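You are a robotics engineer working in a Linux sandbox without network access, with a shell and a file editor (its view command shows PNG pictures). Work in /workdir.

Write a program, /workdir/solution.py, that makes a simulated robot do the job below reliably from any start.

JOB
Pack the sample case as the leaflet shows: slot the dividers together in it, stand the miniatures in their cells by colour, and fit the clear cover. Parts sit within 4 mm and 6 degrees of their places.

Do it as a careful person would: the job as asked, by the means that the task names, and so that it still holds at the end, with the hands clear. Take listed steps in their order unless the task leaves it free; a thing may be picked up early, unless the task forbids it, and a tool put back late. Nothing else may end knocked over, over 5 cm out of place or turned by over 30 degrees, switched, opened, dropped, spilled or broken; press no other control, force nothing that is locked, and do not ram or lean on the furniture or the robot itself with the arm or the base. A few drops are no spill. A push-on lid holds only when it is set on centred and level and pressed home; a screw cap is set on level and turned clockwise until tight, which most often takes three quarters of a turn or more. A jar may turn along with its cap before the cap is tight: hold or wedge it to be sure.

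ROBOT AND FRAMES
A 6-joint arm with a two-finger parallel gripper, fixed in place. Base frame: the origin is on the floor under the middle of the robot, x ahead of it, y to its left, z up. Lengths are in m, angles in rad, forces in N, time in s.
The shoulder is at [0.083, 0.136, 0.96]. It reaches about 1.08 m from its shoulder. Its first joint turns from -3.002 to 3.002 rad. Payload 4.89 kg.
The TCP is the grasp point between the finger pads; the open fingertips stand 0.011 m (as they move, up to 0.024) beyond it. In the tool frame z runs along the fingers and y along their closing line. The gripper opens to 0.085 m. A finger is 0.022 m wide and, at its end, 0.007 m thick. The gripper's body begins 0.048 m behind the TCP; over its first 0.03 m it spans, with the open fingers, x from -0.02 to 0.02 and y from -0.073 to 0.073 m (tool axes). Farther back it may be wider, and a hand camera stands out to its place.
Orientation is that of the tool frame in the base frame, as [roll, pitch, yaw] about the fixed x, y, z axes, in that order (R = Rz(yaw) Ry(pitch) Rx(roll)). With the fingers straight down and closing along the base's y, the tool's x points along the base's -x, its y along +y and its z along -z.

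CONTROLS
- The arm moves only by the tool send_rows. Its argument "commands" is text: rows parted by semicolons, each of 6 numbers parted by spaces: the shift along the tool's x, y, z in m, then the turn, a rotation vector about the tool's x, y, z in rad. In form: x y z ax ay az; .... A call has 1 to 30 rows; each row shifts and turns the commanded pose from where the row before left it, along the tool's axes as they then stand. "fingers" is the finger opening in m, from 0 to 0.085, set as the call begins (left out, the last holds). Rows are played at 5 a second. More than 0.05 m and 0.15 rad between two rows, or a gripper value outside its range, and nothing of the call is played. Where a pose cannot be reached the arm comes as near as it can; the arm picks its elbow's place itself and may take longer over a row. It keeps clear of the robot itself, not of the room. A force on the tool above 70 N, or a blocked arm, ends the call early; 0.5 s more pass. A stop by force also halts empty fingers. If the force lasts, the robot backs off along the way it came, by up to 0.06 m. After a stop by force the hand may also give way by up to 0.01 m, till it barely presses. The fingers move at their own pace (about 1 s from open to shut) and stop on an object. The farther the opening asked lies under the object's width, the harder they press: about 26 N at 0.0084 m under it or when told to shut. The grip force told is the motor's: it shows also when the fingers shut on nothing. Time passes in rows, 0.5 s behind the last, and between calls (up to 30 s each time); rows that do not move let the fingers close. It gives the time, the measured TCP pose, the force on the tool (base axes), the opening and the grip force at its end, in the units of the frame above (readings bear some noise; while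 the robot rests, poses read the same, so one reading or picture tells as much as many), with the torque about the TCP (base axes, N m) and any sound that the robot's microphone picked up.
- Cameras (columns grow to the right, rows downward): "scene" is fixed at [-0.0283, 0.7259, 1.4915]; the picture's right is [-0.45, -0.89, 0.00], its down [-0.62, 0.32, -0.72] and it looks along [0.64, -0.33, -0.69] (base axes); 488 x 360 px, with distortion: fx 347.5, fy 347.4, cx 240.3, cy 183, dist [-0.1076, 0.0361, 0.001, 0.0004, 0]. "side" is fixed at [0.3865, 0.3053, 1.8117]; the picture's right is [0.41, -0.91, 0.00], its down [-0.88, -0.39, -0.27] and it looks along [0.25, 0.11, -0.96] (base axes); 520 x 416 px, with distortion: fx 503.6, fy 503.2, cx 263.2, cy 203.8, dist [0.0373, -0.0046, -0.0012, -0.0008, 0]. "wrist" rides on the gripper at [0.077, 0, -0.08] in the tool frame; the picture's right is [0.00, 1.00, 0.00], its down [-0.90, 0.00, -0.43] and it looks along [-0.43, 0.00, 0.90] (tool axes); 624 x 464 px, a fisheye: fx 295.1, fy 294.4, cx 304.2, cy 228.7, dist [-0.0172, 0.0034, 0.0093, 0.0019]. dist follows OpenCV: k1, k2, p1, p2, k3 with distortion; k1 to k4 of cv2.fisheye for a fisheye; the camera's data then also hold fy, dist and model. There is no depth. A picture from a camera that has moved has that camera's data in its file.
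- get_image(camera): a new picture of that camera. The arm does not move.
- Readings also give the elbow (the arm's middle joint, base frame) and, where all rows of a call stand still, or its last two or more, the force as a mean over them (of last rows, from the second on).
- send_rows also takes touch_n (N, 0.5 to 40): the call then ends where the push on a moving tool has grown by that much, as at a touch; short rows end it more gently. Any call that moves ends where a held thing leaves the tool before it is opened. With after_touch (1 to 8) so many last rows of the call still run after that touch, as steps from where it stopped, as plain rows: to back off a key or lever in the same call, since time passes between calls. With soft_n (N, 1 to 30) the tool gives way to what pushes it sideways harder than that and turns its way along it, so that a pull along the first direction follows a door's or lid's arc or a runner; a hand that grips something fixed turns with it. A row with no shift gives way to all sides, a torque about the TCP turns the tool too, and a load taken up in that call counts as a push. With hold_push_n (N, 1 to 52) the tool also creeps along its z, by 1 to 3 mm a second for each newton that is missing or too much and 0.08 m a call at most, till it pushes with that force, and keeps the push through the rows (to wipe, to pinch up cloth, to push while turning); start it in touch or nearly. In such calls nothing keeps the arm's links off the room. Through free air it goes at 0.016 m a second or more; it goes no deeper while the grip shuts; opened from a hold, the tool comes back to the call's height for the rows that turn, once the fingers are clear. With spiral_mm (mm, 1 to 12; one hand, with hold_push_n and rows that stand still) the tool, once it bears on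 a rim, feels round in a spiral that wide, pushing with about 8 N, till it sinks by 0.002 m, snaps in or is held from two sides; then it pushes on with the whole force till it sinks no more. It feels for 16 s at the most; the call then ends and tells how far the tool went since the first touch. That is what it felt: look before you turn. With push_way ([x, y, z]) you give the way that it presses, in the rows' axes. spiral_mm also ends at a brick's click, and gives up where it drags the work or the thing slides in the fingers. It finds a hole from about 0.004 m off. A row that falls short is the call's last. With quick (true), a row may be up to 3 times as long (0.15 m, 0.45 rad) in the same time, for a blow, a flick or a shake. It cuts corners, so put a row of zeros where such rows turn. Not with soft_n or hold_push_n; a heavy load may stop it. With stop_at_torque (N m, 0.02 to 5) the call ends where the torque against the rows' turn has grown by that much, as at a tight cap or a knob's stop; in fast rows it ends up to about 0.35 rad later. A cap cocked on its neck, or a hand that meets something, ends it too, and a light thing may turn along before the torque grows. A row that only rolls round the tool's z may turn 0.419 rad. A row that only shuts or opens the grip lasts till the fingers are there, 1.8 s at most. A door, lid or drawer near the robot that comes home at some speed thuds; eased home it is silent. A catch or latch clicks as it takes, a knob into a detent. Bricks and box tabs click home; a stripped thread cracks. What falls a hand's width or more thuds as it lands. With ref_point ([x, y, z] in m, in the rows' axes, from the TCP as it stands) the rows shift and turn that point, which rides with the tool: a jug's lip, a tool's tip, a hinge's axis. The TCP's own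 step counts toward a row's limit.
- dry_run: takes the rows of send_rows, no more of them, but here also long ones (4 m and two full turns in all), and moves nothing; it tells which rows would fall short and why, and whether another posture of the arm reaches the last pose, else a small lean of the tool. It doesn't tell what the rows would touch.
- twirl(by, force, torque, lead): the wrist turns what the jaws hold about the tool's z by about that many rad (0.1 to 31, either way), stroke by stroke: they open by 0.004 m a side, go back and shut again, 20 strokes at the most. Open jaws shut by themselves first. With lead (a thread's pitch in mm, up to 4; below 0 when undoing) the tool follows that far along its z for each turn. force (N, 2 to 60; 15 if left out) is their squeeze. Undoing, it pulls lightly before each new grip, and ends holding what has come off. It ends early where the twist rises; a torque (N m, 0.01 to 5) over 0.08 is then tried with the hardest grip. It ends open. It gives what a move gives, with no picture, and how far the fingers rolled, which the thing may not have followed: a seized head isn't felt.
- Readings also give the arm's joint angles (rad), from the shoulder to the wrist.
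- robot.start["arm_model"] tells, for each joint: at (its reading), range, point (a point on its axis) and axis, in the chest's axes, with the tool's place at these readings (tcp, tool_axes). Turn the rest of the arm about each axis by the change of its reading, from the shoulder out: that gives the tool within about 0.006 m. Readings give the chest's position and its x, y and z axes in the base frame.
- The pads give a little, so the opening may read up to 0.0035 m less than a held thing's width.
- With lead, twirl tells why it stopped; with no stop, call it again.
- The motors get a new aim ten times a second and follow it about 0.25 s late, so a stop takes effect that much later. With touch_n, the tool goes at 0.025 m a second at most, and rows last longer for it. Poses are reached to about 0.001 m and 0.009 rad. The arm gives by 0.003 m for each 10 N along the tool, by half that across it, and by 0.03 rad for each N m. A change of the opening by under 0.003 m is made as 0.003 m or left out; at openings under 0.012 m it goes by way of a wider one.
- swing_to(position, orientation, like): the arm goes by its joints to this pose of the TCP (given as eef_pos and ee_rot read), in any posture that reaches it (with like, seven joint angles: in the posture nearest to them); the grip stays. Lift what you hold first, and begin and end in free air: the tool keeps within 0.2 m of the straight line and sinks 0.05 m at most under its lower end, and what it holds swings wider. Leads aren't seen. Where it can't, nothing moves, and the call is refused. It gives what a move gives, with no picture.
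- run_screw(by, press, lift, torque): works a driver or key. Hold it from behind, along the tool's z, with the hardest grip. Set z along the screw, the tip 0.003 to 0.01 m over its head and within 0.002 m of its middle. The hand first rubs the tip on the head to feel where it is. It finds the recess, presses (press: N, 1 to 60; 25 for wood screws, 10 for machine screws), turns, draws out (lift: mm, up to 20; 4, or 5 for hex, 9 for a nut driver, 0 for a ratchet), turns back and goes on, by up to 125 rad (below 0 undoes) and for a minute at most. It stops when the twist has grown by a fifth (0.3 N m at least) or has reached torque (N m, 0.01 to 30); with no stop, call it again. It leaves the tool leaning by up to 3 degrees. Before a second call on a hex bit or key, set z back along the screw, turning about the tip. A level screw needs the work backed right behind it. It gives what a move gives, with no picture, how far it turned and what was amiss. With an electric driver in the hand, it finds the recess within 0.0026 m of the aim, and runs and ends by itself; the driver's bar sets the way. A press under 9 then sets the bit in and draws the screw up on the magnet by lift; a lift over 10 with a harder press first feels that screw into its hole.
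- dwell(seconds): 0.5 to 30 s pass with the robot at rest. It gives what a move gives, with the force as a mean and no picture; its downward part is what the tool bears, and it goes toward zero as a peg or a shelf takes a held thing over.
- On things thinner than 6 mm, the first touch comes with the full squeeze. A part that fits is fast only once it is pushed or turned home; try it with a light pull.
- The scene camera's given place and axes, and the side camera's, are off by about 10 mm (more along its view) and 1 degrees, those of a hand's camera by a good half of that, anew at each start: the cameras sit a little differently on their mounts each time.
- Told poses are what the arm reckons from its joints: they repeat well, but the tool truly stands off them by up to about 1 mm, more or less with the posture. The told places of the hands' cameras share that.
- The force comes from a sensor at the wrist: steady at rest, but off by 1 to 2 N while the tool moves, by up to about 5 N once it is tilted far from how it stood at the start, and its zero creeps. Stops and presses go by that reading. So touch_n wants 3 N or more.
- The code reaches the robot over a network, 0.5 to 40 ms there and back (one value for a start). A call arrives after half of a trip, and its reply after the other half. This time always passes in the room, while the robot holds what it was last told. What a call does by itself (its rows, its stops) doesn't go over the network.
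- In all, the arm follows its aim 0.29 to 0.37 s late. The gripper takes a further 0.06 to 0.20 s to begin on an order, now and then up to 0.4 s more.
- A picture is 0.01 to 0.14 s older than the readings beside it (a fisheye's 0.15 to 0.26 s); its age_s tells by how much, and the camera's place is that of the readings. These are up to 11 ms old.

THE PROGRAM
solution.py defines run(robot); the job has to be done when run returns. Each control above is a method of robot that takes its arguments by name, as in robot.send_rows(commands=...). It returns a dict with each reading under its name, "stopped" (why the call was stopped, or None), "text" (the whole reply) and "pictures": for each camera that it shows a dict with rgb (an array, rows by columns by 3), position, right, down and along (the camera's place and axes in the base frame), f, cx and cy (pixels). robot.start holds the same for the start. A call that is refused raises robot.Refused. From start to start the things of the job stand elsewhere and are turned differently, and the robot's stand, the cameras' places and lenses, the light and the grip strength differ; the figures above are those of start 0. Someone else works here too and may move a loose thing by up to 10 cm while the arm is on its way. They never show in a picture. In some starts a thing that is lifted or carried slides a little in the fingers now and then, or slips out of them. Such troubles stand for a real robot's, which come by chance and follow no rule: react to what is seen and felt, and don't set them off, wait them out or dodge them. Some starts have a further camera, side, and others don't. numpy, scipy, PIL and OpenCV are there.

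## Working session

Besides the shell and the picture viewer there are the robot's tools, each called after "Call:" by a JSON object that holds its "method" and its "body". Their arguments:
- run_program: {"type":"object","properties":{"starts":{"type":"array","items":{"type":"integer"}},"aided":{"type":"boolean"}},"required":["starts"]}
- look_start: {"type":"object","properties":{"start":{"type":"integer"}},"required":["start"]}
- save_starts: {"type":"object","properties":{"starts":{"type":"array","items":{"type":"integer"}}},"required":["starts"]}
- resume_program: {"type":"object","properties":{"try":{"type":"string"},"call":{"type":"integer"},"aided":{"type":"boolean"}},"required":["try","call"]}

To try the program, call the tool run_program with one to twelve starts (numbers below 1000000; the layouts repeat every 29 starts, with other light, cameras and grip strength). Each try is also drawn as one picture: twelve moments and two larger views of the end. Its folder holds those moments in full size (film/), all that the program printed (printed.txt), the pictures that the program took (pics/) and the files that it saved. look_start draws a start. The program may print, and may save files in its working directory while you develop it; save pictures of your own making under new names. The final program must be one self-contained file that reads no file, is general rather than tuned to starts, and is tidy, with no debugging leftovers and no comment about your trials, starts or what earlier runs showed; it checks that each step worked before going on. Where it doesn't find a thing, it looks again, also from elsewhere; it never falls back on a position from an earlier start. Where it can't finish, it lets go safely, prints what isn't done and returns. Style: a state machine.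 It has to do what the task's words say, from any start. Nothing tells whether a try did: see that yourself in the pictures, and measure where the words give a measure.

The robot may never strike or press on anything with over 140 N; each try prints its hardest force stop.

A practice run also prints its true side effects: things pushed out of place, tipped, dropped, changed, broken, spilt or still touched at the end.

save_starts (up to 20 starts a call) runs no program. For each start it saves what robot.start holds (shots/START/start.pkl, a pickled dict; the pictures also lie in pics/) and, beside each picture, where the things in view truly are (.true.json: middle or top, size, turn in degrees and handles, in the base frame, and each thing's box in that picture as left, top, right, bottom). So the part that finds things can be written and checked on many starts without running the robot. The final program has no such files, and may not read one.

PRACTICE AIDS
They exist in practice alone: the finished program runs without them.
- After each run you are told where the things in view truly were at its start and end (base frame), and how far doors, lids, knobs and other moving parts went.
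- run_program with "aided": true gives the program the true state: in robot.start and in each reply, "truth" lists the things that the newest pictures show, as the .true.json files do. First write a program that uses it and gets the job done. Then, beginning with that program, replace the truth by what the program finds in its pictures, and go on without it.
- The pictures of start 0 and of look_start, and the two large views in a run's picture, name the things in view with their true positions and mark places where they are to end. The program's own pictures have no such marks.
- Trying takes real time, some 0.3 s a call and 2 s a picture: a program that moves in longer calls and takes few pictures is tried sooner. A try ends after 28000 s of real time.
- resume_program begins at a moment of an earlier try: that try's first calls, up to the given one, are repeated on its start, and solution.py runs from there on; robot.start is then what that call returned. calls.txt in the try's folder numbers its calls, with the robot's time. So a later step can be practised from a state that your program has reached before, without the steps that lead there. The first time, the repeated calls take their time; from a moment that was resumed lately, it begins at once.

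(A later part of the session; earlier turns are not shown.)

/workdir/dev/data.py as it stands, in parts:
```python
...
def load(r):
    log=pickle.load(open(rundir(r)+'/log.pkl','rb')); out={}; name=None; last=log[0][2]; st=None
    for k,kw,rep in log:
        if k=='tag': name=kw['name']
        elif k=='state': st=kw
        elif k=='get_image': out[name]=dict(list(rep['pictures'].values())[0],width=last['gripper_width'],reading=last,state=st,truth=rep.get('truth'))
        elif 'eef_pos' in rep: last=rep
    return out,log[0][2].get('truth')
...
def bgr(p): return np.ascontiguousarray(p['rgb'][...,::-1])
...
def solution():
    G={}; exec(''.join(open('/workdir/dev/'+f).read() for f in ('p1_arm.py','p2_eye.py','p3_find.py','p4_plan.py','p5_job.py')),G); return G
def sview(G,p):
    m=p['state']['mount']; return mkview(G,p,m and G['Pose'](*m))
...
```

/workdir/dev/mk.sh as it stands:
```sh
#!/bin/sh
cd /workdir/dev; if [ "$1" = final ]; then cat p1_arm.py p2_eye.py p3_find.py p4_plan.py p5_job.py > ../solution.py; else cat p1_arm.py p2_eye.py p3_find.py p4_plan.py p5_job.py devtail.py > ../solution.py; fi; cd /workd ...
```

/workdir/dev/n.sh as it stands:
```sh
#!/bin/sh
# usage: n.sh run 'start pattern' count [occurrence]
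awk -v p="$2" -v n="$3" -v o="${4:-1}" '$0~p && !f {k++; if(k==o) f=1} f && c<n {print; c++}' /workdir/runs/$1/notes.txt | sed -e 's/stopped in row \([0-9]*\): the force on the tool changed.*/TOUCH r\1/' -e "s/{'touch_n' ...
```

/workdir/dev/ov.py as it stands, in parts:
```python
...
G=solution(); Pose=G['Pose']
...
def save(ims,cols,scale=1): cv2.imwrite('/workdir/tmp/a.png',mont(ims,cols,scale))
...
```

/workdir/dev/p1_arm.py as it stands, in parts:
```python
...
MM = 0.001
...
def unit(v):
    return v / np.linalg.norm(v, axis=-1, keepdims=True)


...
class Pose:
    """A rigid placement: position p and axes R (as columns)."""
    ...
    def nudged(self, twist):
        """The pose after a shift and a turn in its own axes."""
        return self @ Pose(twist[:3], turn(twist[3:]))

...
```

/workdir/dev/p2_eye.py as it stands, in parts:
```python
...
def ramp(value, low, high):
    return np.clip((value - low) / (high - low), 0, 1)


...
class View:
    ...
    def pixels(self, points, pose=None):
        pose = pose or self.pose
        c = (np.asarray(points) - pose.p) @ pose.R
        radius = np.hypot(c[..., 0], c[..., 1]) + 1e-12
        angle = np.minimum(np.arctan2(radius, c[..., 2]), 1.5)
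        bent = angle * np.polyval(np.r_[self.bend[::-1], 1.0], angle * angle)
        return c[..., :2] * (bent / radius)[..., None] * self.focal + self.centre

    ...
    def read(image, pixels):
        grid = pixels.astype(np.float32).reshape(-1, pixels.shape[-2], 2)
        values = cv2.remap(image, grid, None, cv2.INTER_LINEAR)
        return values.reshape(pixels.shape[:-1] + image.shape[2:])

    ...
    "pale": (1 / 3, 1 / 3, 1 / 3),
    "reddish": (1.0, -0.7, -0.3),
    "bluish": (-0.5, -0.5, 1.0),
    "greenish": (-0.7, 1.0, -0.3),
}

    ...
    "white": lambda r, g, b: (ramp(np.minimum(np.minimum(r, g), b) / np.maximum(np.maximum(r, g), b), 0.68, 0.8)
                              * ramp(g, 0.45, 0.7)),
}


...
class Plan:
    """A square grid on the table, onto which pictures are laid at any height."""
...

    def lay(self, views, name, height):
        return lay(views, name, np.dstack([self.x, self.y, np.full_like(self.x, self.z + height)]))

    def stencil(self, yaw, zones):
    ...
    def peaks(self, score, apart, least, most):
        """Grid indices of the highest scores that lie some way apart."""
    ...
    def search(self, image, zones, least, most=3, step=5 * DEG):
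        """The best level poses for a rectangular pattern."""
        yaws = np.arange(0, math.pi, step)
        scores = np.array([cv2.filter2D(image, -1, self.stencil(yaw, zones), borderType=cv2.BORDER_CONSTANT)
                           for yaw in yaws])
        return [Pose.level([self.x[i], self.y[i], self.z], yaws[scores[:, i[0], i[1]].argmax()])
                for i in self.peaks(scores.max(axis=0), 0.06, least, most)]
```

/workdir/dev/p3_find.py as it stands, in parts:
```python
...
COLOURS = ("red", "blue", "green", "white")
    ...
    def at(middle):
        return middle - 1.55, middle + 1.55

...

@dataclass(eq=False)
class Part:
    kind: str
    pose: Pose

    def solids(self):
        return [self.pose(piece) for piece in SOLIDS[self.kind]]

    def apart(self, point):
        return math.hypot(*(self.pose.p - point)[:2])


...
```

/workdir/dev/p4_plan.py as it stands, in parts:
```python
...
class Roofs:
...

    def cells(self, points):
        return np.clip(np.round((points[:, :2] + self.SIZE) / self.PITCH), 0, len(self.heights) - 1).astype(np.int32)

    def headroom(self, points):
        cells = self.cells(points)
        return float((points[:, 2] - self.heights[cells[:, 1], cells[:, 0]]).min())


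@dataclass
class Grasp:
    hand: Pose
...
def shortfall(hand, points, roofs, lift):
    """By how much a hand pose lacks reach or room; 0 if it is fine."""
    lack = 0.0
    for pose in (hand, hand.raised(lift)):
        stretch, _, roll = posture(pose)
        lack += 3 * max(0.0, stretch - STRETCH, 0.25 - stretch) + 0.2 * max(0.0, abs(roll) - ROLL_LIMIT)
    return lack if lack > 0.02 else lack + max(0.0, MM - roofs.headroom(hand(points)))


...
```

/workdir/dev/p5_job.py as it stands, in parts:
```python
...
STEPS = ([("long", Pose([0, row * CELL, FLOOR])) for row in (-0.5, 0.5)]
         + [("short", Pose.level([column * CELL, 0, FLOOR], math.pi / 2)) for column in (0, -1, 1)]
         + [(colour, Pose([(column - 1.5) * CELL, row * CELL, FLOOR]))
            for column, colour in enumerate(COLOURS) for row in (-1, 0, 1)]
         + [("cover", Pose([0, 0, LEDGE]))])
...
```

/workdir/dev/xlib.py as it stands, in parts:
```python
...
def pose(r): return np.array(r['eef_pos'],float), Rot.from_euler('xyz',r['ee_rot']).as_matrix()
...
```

```bash
cd /workdir/dev && cat > t19.py <<'E'
from ov import *
import sys,re
# bottles: slide at the carry picture against the height at touchdown
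for r in sorted(sum([glob.glob('/workdir/runs/'+a) for a in sys.argv[1:]],[])):
    P,t=load(r); N=open(r+'/notes.txt').read(); out=[]
    for k,p in P.items():
        st=p['state']
        if st['name']!='carry' or not p['truth'] or st['kind']=='cover': continue
        v=sview(G,p); kind=st['kind']; exp=v.hand@Pose(*st['hold']); mid=exp([0,0,0.022 if kind in('long','short') else 0.049])
        o=min(p['truth'],key=lambda o:np.linalg.norm(np.array(o['centre'])-mid)); d=(mid-o['centre'])[2]*1e3
        if np.linalg.norm(np.array(o['centre'])-mid)>0.035: d=np.nan
        after=N[N.index('  PIC %s\n'%k):]; after=after[:after.index('PIC',8)] if 'PIC' in after[8:] else after
        m=re.search(r'ease_down -> (\S+)',after); e=float(m.group(1)) if m else np.nan
        if d>2.5 or e>2.5: out.append('%s%d(%.0f,%.0f)'%(kind[0],st['step'],d,e))
    print(r[-11:],*out[:8])
E
python3 t19.py '01[0-2]*'; ./n.sh 012_start16 'STATE slot_in 0' 64 1 | grep -v 'fit' | cut -c1-90
```

```text
010_start15 s2(1,19) s4(1,19) g12(1,98)
/010_start2 s2(0,19) s4(1,20)
010_start22 l0(3,4) s2(5,nan) s2(6,24) s3(5,6) s4(0,19) b9(4,3) g13(8,8)
/010_start6 s2(1,18) s4(1,19)
/011_start0 s2(1,19) s3(1,16) s4(1,16) s4(1,16) s4(17,nan) s4(17,32)
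/011_start1 s2(-0,19)
011_start10 s2(1,19) s4(0,18)
011_start11 l0(1,43) l0(1,24) l0(1,15) l0(8,nan) l0(8,nan) l0(8,nan) l0(8,29) l0(-6,22)
/011_start3 s3(-0,19) s4(-1,18) r6(1,44) g11(1,98) g11(0,98) g11(-0,97) g11(1,98) g11(0,97)
/011_start4 s2(-0,19) s3(-1,20)
/011_start5 l0(1,43) s2(0,20)
/011_start7 l1(7,nan) l1(7,nan) l1(7,nan) l1(13,32)
/011_start8
/011_start9 s4(3,23) r7(5,5) b9(4,4) w14(nan,3)
/012_start0 s2(-0,19) s3(1,18) g13(3,2) w14(nan,5)
012_start11 l0(21,-4) l0(23,-0) l0(23,-0) l0(24,39) l0(24,11) l0(13,13) s2(1,18) g13(1,3)
012_start13 s2(0,18)
012_start14 s2(-0,18) s4(-0,18) b8(5,5) b8(-1,77) b8(-1,77) b8(-1,74) b8(-2,76) b8(-1,76)
012_start16 l0(-0,16) s3(-1,19)
012_start17 s2(-0,19) s3(-0,18)
012_start20 s2(0,19) s3(0,19)
012_start21 r6(3,3) r7(1,3) b9(3,2) g13(5,5)
/012_start3
/012_start5
/012_start7 s2(0,19) s3(1,18) s4(5,4)
/012_start8 s2(-0,18)
STATE slot_in 0 long
 #53 t100 4 [571.2 491.6 852.8] F [ 0.18 -0.52 -0.18] w2.9 
 #54 t102 8 t5.0 [571.1 492.4 840.9] F [ 0.37 -0.84 -0.03] w2.9 
 #55 t104 5 t5.0 [573.5 492.7 841. ] F [ 0.48 -0.69 0.14] w2.9 
 #56 t105 4 t5.0 [575.3 492.4 840.1] F [ 0.41 -0.58 0.16] w2.9 
 #57 t107 4 t5.0 [575.5 492.2 840.3] F [-2.18 -0.64 0.83] w2.9 
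 #58 t108 5 t5.0 [573.3 492. 834.6] F [-1.2 -2.5 1. ] w2.9 
 #59 t110 4 t5.0 [572.8 491.5 833.4] F [ 1.41 -2.41 2.49] w3.2 
STATE square_up 0 long
 #60 t111 3 [572.5 491.6 841.9] F [ 0.5 -0.8 -0.1] w3.2 
 #61 t112 2 [572.1 491.5 861.7] F [ 0.7 -0.7 -0.1] w2.9 
 #62 t113 1 [577.4 447.7 862.4] F [ 0.7 -0.6 0. ] w2.9 
 #63 t115 5 t10.0 [576.8 448. 841.2] F [ 0.5 -1. 0.1] w2.9 
 #64 t116 5 t10.0 [576.9 448.4 837.4] F [-0.3 -1.8 7.9] w2.9 
 ease_down -> -0.2 mm
 #65 t117 1 [578.1 447.9 858.2] F [ 0.7 -0.8 -0.5] w2.9 
STATE carry 0 long
 #66 t120 9 [566.2 491.3 855.7] F [ 0.99 -0.61 -0.09] w2.9 
 PIC 25
STATE slot_in 0 long
 #68 t121 4 [573.3 492. 852.8] F [ 0.78 -0.78 0.2 ] w2.9 
 #69 t124 8 t5.0 [573.5 492.3 840. ] F [ 0.35 -0.84 0.02] w2.9 
 #70 t125 4 t5.0 [571.7 492.1 839.9] F [ 0.59 -0.88 0.13] w2.9 
 #71 t127 4 t5.0 [571.1 492.4 840.2] F [ 2. -1.51 0.7 ] w3.2 
 #72 t128 5 t5.0 [573.3 491.8 834.9] F [ 0.8 -1.9 1.9] w3.2 
 #73 t130 4 t5.0 [573.3 492.2 834.8] F [-0.27 -3.6 4.77] w3.2 
STATE square_up 0 long
 #74 t131 3 [573.7 491.9 842.2] F [ 0.5 -1.4 -0.3] w3.2 
 #75 t132 2 [573.7 491.9 863. ] F [ 0.5 -1. 0. ] w2.9 
 #76 t133 1 [579. 448.3 863.2] F [ 0.6 -0.4 0.1] w2.9 
 #77 t135 5 t10.0 [578.6 448.4 840.4] F [ 0.3 -0.5 -0.1] w2.9 
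 #78 t136 5 t10.0 [578.9 448.4 837.4] F [-0.5 -1.3 8.2] w2.9 
 ease_down -> -0.2 mm
 #79 t137 1 [578.5 447.7 859.3] F [ 0.8 -0.5 0.5] w2.9 
STATE carry 0 long
 #80 t140 8 [567.4 491.5 855.2] F [ 0.5 -0.75 0.09] w2.9 
 PIC 26
STATE slot_in 0 long
 #82 t141 4 [572.2 492.4 852. ] F [ 0.19 -0.38 0.03] w2.9 
 #83 t144 8 t5.0 [572.6 492.3 840.8] F [ 0.51 -0.57 -0.31] w2.9 
 #84 t145 4 t5.0 [574.8 492.5 840.6] F [ 0.44 -0.59 0.01] w2.9 
 #85 t146 4 t5.0 [575.9 493.2 840.7] F [-0.53 -0.74 0.11] w2.9 
 #86 t148 5 t5.0 [573.4 491.9 834.1] F [ 0.6 -1.2 1.5] w3.2 
 #87 t150 4 t5.0 [572.5 491.6 832.4] F [ 1.66 -3.09 1.67] w3.2 
STATE square_up 0 long
 #88 t151 3 [572.2 492.7 841.6] F [ 0.8 -0.5 -0.2] w3.2 
 #89 t152 2 [572.1 492.5 862.3] F [ 0.6 -0.8 -0.2] w2.9 
 #90 t153 1 [578.4 448.7 862.6] F [ 0.7 -0.8 -0.2] w2.9 
 #91 t154 5 t10.0 [578.5 448.3 841.2] F [ 0.6 -0.6 0.4] w2.9 
 #92 t156 5 t10.0 [578.8 448.4 837.4] F [-0.8 -1.4 8.5] w3.2 
 ease_down -> -0.2 mm
 #93 t157 1 [578.5 448.4 859.3] F [ 0.1 -0.7 -0.2] w3.2 
STATE carry 0 long
 #94 t159 7 [566.8 491.6 855.2] F [ 0.86 -0.82 -0.13] w2.9 
```

```bash
cd /workdir/dev && cat > t20.py <<'E'
import sys,re,glob
for r in sorted(sum([glob.glob('/workdir/runs/'+a) for a in sys.argv[1:]],[])):
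    N=open(r+'/notes.txt').read(); out=[]
    for b in N.split('STATE '):
        if b.startswith('slot_in'):
            out.append(b.split()[2][0]+b.split()[1]+':'+','.join('%.0f'%float(x) for x in re.findall(r'ease_down -> (\S+)',b)))
    print(r[-11:],*out)
E
python3 t20.py '012*'; ./n.sh 012_start7 'STATE slot_in 2' 18 1 | cut -c1-90;  ./n.sh 012_start13 'STATE slot_in 1' 9 1 | cut -c1-90; ./n.sh 012_start20 'STATE slot_in 0' 12 1 | cut -c1-90;  ./n.sh 012_start7 'STATE slot_in 0' 12 1 | cut -c1-90
```

```text
/012_start0 l0:-0 l1:0 s2:19,18,-0 s3:18,19,-0 s4:0
012_start11 l0: l0: l0: l0: l0: l0:-0 l1: l1:-0 s2:18,-0 s3:0 s4:-0
012_start13 l0:-0 l1: l1: l1:-0 s2:18,0 s3:-0 s4:-0
012_start14 l0:-0 l1:0 s2:18,0 s3:-0 s4:18,-0
012_start16 l0: l0: l0: l0:0 l1:-0 s2:-0 s3:19,19,19,20,-0 s4:-0
012_start17 l0:0 l1:0 s2:19,-0 s3:18,19,19,-0 s4:0
012_start20 l0: l0:-1 l1:0 s2:19,-0 s3:19,0 s4:-0
012_start21 l0:-0 l1:-0 s2:-0 s3:-1 s4:-0
/012_start3 l0:-0 l1:-0 s2:-0 s3:0 s4:-0
/012_start5 l0:-0 l1:0 s2:-0 s3:-0 s4:-0
/012_start7 l0: l0:0 l1:-0 s2:19,-0 s3:18,-0 s4:4
/012_start8 l0:0 l1: l1:-0 s2:18,-0 s3:0 s4:-0
STATE slot_in 2 short
 #107 t196 4 [690.6 528.1 853.4] F [-0.49 0.04 0.27] w2.8 
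 #108 t199 8 t5.0 [691.3 528.5 841.5] F [-0.35 0.38 -0.39] w2.8 
 #109 t200 4 t5.0 [693.4 528.8 841.7] F [-0.52 0.08 -0.56] w2.8 
 #110 t202 4 t5.0 [694. 530.1 841.6] F [-0.61 0.01 -0.23] w2.8 
 #111 t203 4 t5.0 [694.9 530.3 841.5] F [-0.7 -0.24 -0.53] w2.8 
 #112 t205 4 t5.0 [694.9 530.3 841.6] F [-0.71 -0.33 -0.62] w2.8 
 #113 t206 4 t5.0 [695.2 530.7 841.4] F [-3.93 -1.05 0.41] w2.8 
 #114 t208 5 t5.0 [692.5 529.2 834.9] F [-2.8 -0.3 0.4] w2.8 
 #115 t209 4 t5.0 [692.2 529.1 833.2] F [-1.3 0.28 0.52] w2.8 
 #116 t210 1 [692.2 529.1 833.2] F [-1.2 0.5 0.1] w2.8 
 #117 t212 8 t6.0 [692.2 529.2 811.4] F [-0.6 0.4 -0.4] w2.8 TOUCH r7
 ease_down -> 18.8 mm
 #118 t213 1 [692.2 529.3 813.7] F [-0.3 0.6 -0.9] w2.8 
 #119 t214 1 [690.4 528.6 814.1] F [-0.2 0. -0.1] w2.8 
 #120 t216 4 t6.0 [690.7 528. 795.6] F [ 0.2 -0.3 0.1] w2.8 
 #121 t217 5 t6.0 [690.8 528.3 792.4] F [-0.3 0.2 0.4] w2.8 TOUCH r5
 ease_down -> -0.2 mm
STATE slot_in 1 long
 #64 t112 4 [680.9 424.3 851.4] F [-1.63 0.17 1.68] w2.8 
 #65 t115 8 t5.0 [681. 424.5 838.7] F [-1.24 0.17 1.84] w2.8 
 #66 t116 5 t5.0 [678.4 424. 838.5] F [-0.8 0.35 1.85] w2.8 
 #67 t118 4 t5.0 [677.4 424. 839.1] F [-0.73 1.04 1.14] w2.8 
 #68 t119 4 t5.0 [676.8 423.5 839.2] F [-1.28 0.11 1.71] w2.8 
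 #69 t120 4 t5.0 [675. 423.5 839.2] F [-0.53 0.3 1.41] w2.8 
 #70 t122 4 t5.0 [674.5 423.1 839.2] F [0.56 1.64 2.16] w2.8 
 #71 t124 5 t5.0 [677.4 423.3 833.3] F [1.4 1.3 2.8] w2.8 
STATE slot_in 0 long
 #40 t81 4 [604. 472.5 853.5] F [-0.38 -0.01 0.01] w2.9 
 #41 t83 8 t5.0 [603.9 472.8 841.3] F [-0.49 -0.18 0.35] w2.9 
 #42 t85 5 t5.0 [606. 469.8 841.3] F [-0.66 0.59 -0.24] w2.9 
 #43 t86 4 t5.0 [606. 469.8 841.2] F [-0.73 0.66 -0.29] w2.9 
 #44 t88 4 t5.0 [606.4 468.7 841.3] F [-0.63 0.54 0.15] w2.9 
 #45 t89 4 t5.0 [607.3 468.3 841.3] F [-0.94 0.77 0.21] w2.9 
 #46 t91 5 t5.0 [605.7 470.4 835. ] F [-2.5 2.3 1.7] w2.9 
 #47 t92 4 t5.0 [605.1 470.4 833.4] F [-2.04 0.98 2.84] w3.2 
STATE square_up 0 long
 #48 t93 3 [604.9 470.2 842.7] F [-0.7 0.5 -0.2] w2.9 
 #49 t94 1 [604.8 470.2 862.1] F [-0.2 0.3 -0.1] w2.9 
STATE slot_in 0 long
 #39 t76 4 [671.3 518.2 853.8] F [-0.05 0.2 -0.29] w2.8 
 #40 t79 8 t5.0 [671.2 518.2 841.5] F [-0.42 -0.02 -0.88] w2.8 
 #41 t80 5 t5.0 [670.9 521. 841.7] F [-0.17 0.27 -0.26] w2.8 
 #42 t82 4 t5.0 [669.5 521.6 841.7] F [ 0.09 0.14 -0.34] w2.8 
 #43 t83 4 t5.0 [669.6 522.6 841.5] F [ 0.45 -0.71 0.15] w2.8 
 #44 t85 4 t5.0 [669.6 522.8 841.7] F [ 0.93 -2.5 0.41] w2.8 
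 #45 t87 5 t5.0 [670.1 520.2 835.2] F [ 0.1 -1.6 0.9] w2.8 
 #46 t88 4 t5.0 [670.4 520.1 833.1] F [-0.83 -0.77 1.57] w3.2 
STATE square_up 0 long
 #47 t89 3 [670.3 520.3 843.4] F [0.3 0.3 0.1] w2.8 
 #48 t90 2 [670.2 520.4 863.4] F [ 0.5 0.2 -0.8] w2.8 
```

```bash
cd /workdir/dev && cat > t21.py <<'E'
from ov import *
ims=[]
for r in sorted(glob.glob('/workdir/runs/012_*')):
    P,t=load(r); I=[];O=[]; best=None
    for k,p in P.items():
        st=p['state']
        if st['name']!='survey' or not st['mount'] or st['step'] is not None: continue
        v=sview(G,p)
        for o in p['truth']:
            if o['name']!='white miniature': continue
            c=np.array(o['centre']); d=G['unit'](c-v.pose.p); s=G['unit'](np.cross([0,0,1],d))
            if d[2]<-0.88 or d[2]>-0.6: continue
            pts=np.array([c+[0,0,h]+s*x for h in(-.01,0,.01,.02) for x in(-.012,-.006,0,.006,.012)])[None]; out=np.array([c+[0,0,h]+s*x for h in(-.01,0,.01,.02) for x in(-.028,-.024,.024,.028)])[None]
            if G['shown']([v],np.concatenate([pts,out],1)).min()<1: continue
            b=cv2.GaussianBlur(v.rgb,(0,0),1.0); I.append(v.read(b,v.pixels(pts))[0]); O.append(v.read(b,v.pixels(out))[0])
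            q=v.pixels(c[None])[0].astype(int); 
            m=np.clip(128+900*(b[...,0]-b[...,2])/(b.mean(2)+.05),0,255).astype(np.uint8)
            cut=lambda im:np.pad(im,((45,45),(45,45),(0,0)))[q[1]:q[1]+90,q[0]:q[0]+90]
            best=np.vstack([cut(bgr(p)),cut(np.dstack([m]*3))])
    if not I: continue
    ims.append(best); I=np.vstack(I);O=np.vstack(O); f=lambda a:(np.percentile((a[:,0]-a[:,2])/a.mean(1),[10,50,90]),np.percentile(a.mean(1),[10,50,90]))
    print(r[-8:],'in',*f(I),'out',*f(O))
save(ims,12,1.8)
E
python3 t21.py
```

```text
2_start0 in [0.04 0.05 0.18] [0.92 1.07 1.18] out [-0.    0.02  0.06] [0.55 0.61 0.68]
_start11 in [0.05 0.06 0.11] [0.91 1.13 1.5 ] out [-0.    0.01  0.03] [0.59 0.65 0.86]
_start13 in [0.03 0.07 0.15] [0.84 1.16 1.38] out [-0.01  0.01  0.02] [0.68 0.85 1.07]
_start14 in [0.05 0.06 0.07] [0.9  1.05 1.17] out [0.02 0.03 0.04] [0.67 0.73 0.77]
_start16 in [0.04 0.05 0.11] [0.94 1.15 1.45] out [-0.01  0.01  0.02] [0.72 0.82 1.01]
_start20 in [0.05 0.06 0.12] [0.8  1.16 1.33] out [-0.02 -0.    0.01] [0.68 0.78 0.87]
_start21 in [0.04 0.06 0.09] [0.82 1.08 1.42] out [-0.01 -0.    0.04] [0.61 0.85 1.05]
2_start3 in [0.04 0.05 0.1 ] [0.91 1.14 1.39] out [-0.01 -0.    0.01] [0.68 0.79 0.95]
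2_start7 in [0.03 0.06 0.12] [1.01 1.3  1.6 ] out [-0.01  0.    0.02] [0.75 0.84 0.91]
2_start8 in [0.01 0.04 0.08] [0.85 1.05 1.38] out [-0.35 -0.03 -0.  ] [0.5  0.69 0.9 ]
```

View /workdir/tmp/a.png

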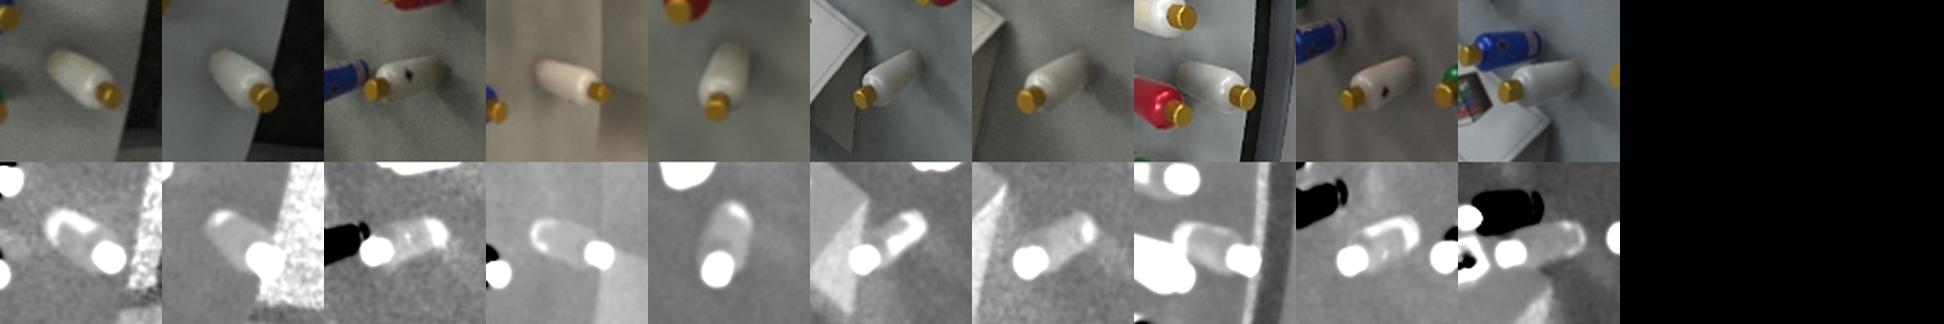

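```bash
cd /workdir/dev && python3 - <<'E'
s=open('p2_eye.py').read()
s=s.replace('''    "reddish": (1.0, -0.7, -0.3),
    "bluish": (-0.5, -0.5, 1.0),
    "greenish": (-0.7, 1.0, -0.3),
''','')
s=s.replace('''                              * ramp(g, 0.45, 0.7)),
}''','''                              * ramp(g, 0.45, 0.7)),
    "ivory": lambda r, g, b: ramp(b / r, 0.62, 0.75) * ramp(b / r, 1.02, 0.95) * ramp(g, 0.5, 1.3),
}''')
open('p2_eye.py','w').write(s)
s=open('p3_find.py').read()
s=s.replace('''    pose: Pose

    def solids''','''    pose: Pose
    astray: bool = False

    def solids''')
open('p3_find.py','w').write(s)
E
cat > p3b_fallen.py <<'E'


# ---------------------------------------------------------------- parts that have fallen

def probes(xs, zs):
    """Points in a part's x-z plane, on both sides of its z axis; a width may be a function of the height (mm)."""
    return np.array([(side * (x(z) if callable(x) else x), 0, z) for x in xs for z in zs for side in (-1, 1)]) * MM


def miniature_marks(colour):
    body, heights = "ivory" if colour == "white" else colour, range(10, 70, 11)
    return [(body, 0.6, probes([4, lambda z: 12.5 + z / 22], heights)),
            (body, -0.6, probes([lambda z: 17.5 + z / 22], heights)),
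            ("gold", 0.4, probes([2, 6.5], (83, 89, 95))), ("gold", -0.4, probes([11.5], (85, 93)))]


# Where a material must show on a part (positive weight) and where, just beside it, it must not.
MARKS = {colour: miniature_marks(colour) for colour in COLOURS}
CORES = {colour: probes([0], range(15, 95, 15)) for colour in COLOURS}


def resemblance(views, kind, origins, axes, roofs):
    """How well the views bear out each of many poses of a part, less how deep it would stick in other things."""
    total, weights = 0, 0.2
    for view in views:
        frames = axes.copy()
        if kind in COLOURS:
            frames[:, :, 0] = unit(np.cross(axes[:, :, 2], origins + 0.05 * axes[:, :, 2] - view.pose.p))
        for name, weight, points in MARKS[kind]:
            values, clear = view.at(name, origins[:, None] + points @ frames.swapaxes(1, 2))
            total = total + weight * (values * clear).mean(axis=1)
            weights = weights + max(weight, 0) * clear.mean(axis=1)
    core = origins[:, None] + CORES[kind] @ axes.swapaxes(1, 2)
    return total / weights - 0.6 * ramp(roofs.over(core), 6 * MM, -4 * MM).mean(axis=1)


def home_in(views, part, roofs, shift, swing):
    """Narrows a random search down on the pose that resembles the views most; returns the part and its score."""
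    middle, pose, chance = CORES[part.kind].mean(axis=0), part.pose, np.random.default_rng(0)
    for spread in 0.75 ** np.arange(8):
        twists = spread * chance.normal(size=(240, 6)) * np.repeat([shift, swing], 3)
        axes = pose.R @ Rotation.from_rotvec(twists[:, 3:]).as_matrix()
        scores = resemblance(views, part.kind, pose(middle + twists[:, :3]) - axes @ middle, axes, roofs)
        pose = (pose @ Pose(middle)).nudged(twists[np.argsort(-scores)[:16]].mean(axis=0)) @ Pose(-middle)
    return Part(part.kind, pose, True), resemblance(views, part.kind, pose.p[None], pose.R[None], roofs)[0]


def find_caps(views, centre, radius):
    """The middles of gold spots of a cap's size at any height, from where the views' rays to them cross."""
    plan, heights = Plan(centre, radius, 3 * MM, 0.02), np.arange(10, 150, 7) * MM
    stencil, scores = plan.stencil(0, [(1, (12, 12), None), (-0.7, (44, 44), (32, 32))]), []
    for height in heights:
        gold, clear = np.array([view.at("gold", plan.points(height)) for view in views]).swapaxes(0, 1)
        scores.append(cv2.filter2D((gold * clear).sum(axis=0) / (clear.sum(axis=0) + 0.6), -1, stencil))
    scores = np.array(scores)
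    return [plan.points(heights[scores[:, i[0], i[1]].argmax()])[i] for i in plan.peaks(scores.max(axis=0), 0.02, 0.3, 30)]


def find_fallen_miniature(views, cap, roofs):
    """The miniature that a cap belongs to, however it lies, and its score."""
    axes = Rotation.random(900, random_state=0).as_matrix()
    origins = cap - 89 * MM * axes[:, :, 2]
    scores = {colour: resemblance(views, colour, origins, axes, roofs) for colour in COLOURS}
    colour = max(COLOURS, key=lambda name: scores[name].max())
    best = scores[colour].argmax()
    return home_in(views, Part(colour, Pose(origins[best], axes[best])), roofs, 5 * MM, 0.12)
E
python3 - <<'E'
import os
os.chdir('/workdir/dev')
s=open('p2_eye.py').read()
s=s.replace('''    def lay(self, views, name, height):
        return lay(views, name, np.dstack([self.x, self.y, np.full_like(self.x, self.z + height)]))
''','''    def points(self, height):
        return np.dstack([self.x, self.y, np.full_like(self.x, self.z + height)])

    def lay(self, views, name, height):
        return lay(views, name, self.points(height))
''')
open('p2_eye.py','w').write(s)
s=open('p4_plan.py').read()
a=s.index('    def cells('); b=s.index('@dataclass')
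s=s[:a]+'''    def cells(self, points):
        return np.clip(np.round((points[..., :2] + self.SIZE) / self.PITCH), 0, len(self.heights) - 1).astype(np.int32)

    def over(self, points):
        """How high each point is over the things under it."""
        cells = self.cells(points)
        return points[..., 2] - self.heights[cells[..., 1], cells[..., 0]]


'''+s[b:]
s=s.replace("roofs.headroom(hand(points))","roofs.over(hand(points)).min()")
open('p4_plan.py','w').write(s)
for f in ('mk.sh','data.py'):
    s=open(f).read(); s=s.replace("p3_find.py p4","p3_find.py p3b_fallen.py p4").replace("'p3_find.py',","'p3_find.py','p3b_fallen.py',"); open(f,'w').write(s)
E
cat > t22.py <<'E'
from ov import *
import time
Part=G['Part']; STEPS=G['STEPS']
def test(r,keys,radius=0.55,centre=None):
    P,t=load(r); V=[sview(G,P[str(k)]) for k in keys]; st=P[str(keys[0])]['state']; C=Pose(*st['case'])
    packed=[Part(STEPS[s][0],C@STEPS[s][1]) for s in st['done']]
    roofs=G['Roofs']([Part('case',C)]+packed,st['table']); t0=time.time()
    caps=G['find_caps'](V,C.p if centre is None else np.array(centre),radius); t1=time.time()
    T={tuple(o['centre']):o for k in keys for o in P[str(k)]['truth'] if 'mini' in o['name']}
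    for c in caps:
        if any(np.linalg.norm(p.pose([0,0,.089])-c)<0.017 for p in packed if p.kind in G['COLOURS']): print('  packed',np.round(c*1e3)); continue
        f,sc=G['find_fallen_miniature'](G['steepest'](V,c,4),c,roofs); m=f.pose([0,0,.049])
        o=min(T.values(),key=lambda o:np.linalg.norm(o['centre']-m))
        print('  ',np.round(c*1e3),f.kind,'%.2f'%sc,'tilt %.0f'%np.degrees(np.arccos(f.pose.R[2,2])),o['name'][:5],o['tilt'],np.round((m-o['centre'])*1e3))
    print(r,'caps %.1f s, all %.1f s'%(t1-t0,time.time()-t0))
if __name__=='__main__':
    test('012_start14',range(44,51)); test('012_start14',(51,52),0.15)
E
python3 t22.py
```

```text
   [403. 569. 834.] green 0.77 tilt 4 green 0 [-3.  3.  3.]
   [259. 704. 827.] green 0.71 tilt 7 green 0 [-2.  2.  2.]
   [316. 524. 834.] white 0.47 tilt 10 green 0 [-84. -49.   2.]
   [544. 584. 827.] green 0.68 tilt 6 green 0 [0. 4. 3.]
   [373. 473. 834.] white 0.46 tilt 16 green 0 [ -25. -103.    3.]
  packed [607. 491. 841.]
  packed [592. 434. 841.]
  packed [526. 455. 841.]
   [415. 779. 834.] white 0.50 tilt 1 white 0 [-1. -1.  4.]
  packed [571. 473. 841.]
  packed [538. 413. 841.]
   [757.  56. 820.] white 0.37 tilt 38 blue  4 [ 183. -398.  -14.]
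   [247. 722. 806.] green 0.48 tilt 93 green 0 [ 12. -22.  30.]
   [268. 686. 848.] green 0.68 tilt 9 green 0 [ 0. -1. 11.]
   [580. 380. 834.] blue 0.54 tilt 97 blue  99 [ 1. -6.  8.]
   [409. 800. 813.] white 0.48 tilt 9 white 0 [-1. -4.  2.]
   [772.  41. 799.] white 0.36 tilt 39 blue  4 [ 194. -407.  -23.]
   [418. 758. 848.] white 0.49 tilt 1 white 0 [-1. -3.  7.]
   [238. 740. 792.] green 0.44 tilt 98 green 0 [-2.  2. 15.]
   [541. 605. 806.] green 0.44 tilt 100 green 0 [  7. -26.  34.]
   [793.  32. 806.] white 0.29 tilt 133 blue  99 [ 209. -370.   -7.]
   [394. 893. 757.] white 0.25 tilt 84 white 0 [-13.  65. -33.]
   [403. 821. 799.] white 0.28 tilt 89 white 0 [-4.  3. 12.]
   [394. 587. 799.] green 0.34 tilt 116 green 0 [ 5. -7. 24.]
   [592. 464. 813.] red 0.33 tilt 147 blue  99 [42. 29. 10.]
   [397. 872. 771.] white 0.26 tilt 80 white 0 [-11.  49. -24.]
   [400. 851. 785.] white 0.27 tilt 77 white 0 [ -8.  34. -13.]
   [391. 914. 750.] white 0.23 tilt 91 white 0 [-17.  84. -41.]
   [742.  71. 841.] white 0.29 tilt 76 blue  4 [ 194. -387.   23.]
   [574. 446. 869.] blue 0.31 tilt 58 blue  99 [-2. -5. 11.]
012_start14 caps 1.8 s, all 4.7 s
  packed [571. 476. 834.]
  packed [526. 452. 841.]
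  packed [610. 494. 834.]
  packed [538. 410. 841.]
  packed [595. 434. 827.]
   [619. 512. 792.] white 0.42 tilt 143 red m 0 [-1. 44. 37.]
   [511. 467. 785.] red 0.24 tilt 167 red m 0 [-10.  22.  30.]
   [571. 497. 771.] green 0.27 tilt 125 green 0 [ 14. -55.   9.]
   [601. 476. 876.] red 0.53 tilt 155 blue  99 [30. 42. 69.]
   [625. 533. 750.] red 0.35 tilt 166 red m 0 [ 10.  48. -11.]
   [550. 548. 876.] green 0.69 tilt 24 green 0 [  4. -17.  40.]
   [589. 380. 820.] blue 0.53 tilt 137 blue  99 [  8. -13.  12.]
   [574. 455. 883.] blue 0.53 tilt 121 blue  99 [ 3.  5. 57.]
   [517. 413. 757.] white 0.04 tilt 100 red m 0 [-52. -35. -40.]
   [580. 362. 771.] blue 0.47 tilt 153 blue  6 [ 35. -26.  10.]
   [598. 455. 764.] blue 0.07 tilt 141 blue  4 [42.  8. -7.]
   [502. 485. 750.] red 0.16 tilt 90 green 0 [-31. -62. -29.]
   [568. 518. 750.] green 0.26 tilt 107 green 0 [ 13. -36. -21.]
012_start14 caps 0.1 s, all 1.2 s
```

```bash
cd /workdir/dev && python3 - <<'E'
s=open('p3b_fallen.py').read()
a=s.index('    scores = np.array(scores)\n'); b=s.index('def find_fallen_miniature')
s=s[:a]+'''    scores, caps = np.array(scores), []

    def vouches(view, spot):
        gold, clear = view.at("gold", spot + probes([0, 4 ], (-3, 3))[None])
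        ray = unit(spot - view.pose.p)
        return (gold * clear).mean() > 0.4 and all(np.linalg.norm(np.cross(ray, cap - spot)) > 0.014 for cap in caps)

    for index in plan.peaks(scores.max(axis=0), 0.02, 0.3, 60):
        spot = plan.points(heights[scores[:, index[0], index[1]].argmax()])[index]
        if sum(vouches(view, spot) for view in views) >= 2:
            caps.append(spot)
    return caps


'''.replace('4 ]','4]')+s[b:]
open('p3b_fallen.py','w').write(s)
E
python3 t22.py
```

```text
   [403. 569. 834.] green 0.77 tilt 4 green 0 [-3.  3.  3.]
   [259. 704. 827.] green 0.71 tilt 7 green 0 [-2.  2.  2.]
   [316. 524. 834.] white 0.47 tilt 10 green 0 [-84. -49.   2.]
   [544. 584. 827.] green 0.68 tilt 6 green 0 [0. 4. 3.]
   [373. 473. 834.] white 0.46 tilt 16 green 0 [ -25. -103.    3.]
  packed [607. 491. 841.]
  packed [592. 434. 841.]
  packed [526. 455. 841.]
   [415. 779. 834.] white 0.50 tilt 1 white 0 [-1. -1.  4.]
  packed [571. 473. 841.]
  packed [538. 413. 841.]
   [757.  56. 820.] white 0.37 tilt 38 blue  4 [ 183. -398.  -14.]
   [580. 380. 834.] blue 0.54 tilt 97 blue  99 [ 1. -6.  8.]
   [793.  32. 806.] white 0.29 tilt 133 blue  99 [ 209. -370.   -7.]
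012_start14 caps 1.8 s, all 2.9 s
  packed [571. 476. 834.]
  packed [526. 452. 841.]
  packed [610. 494. 834.]
  packed [538. 410. 841.]
  packed [595. 434. 827.]
   [589. 380. 820.] blue 0.53 tilt 137 blue  99 [  8. -13.  12.]
012_start14 caps 0.1 s, all 0.2 s
```

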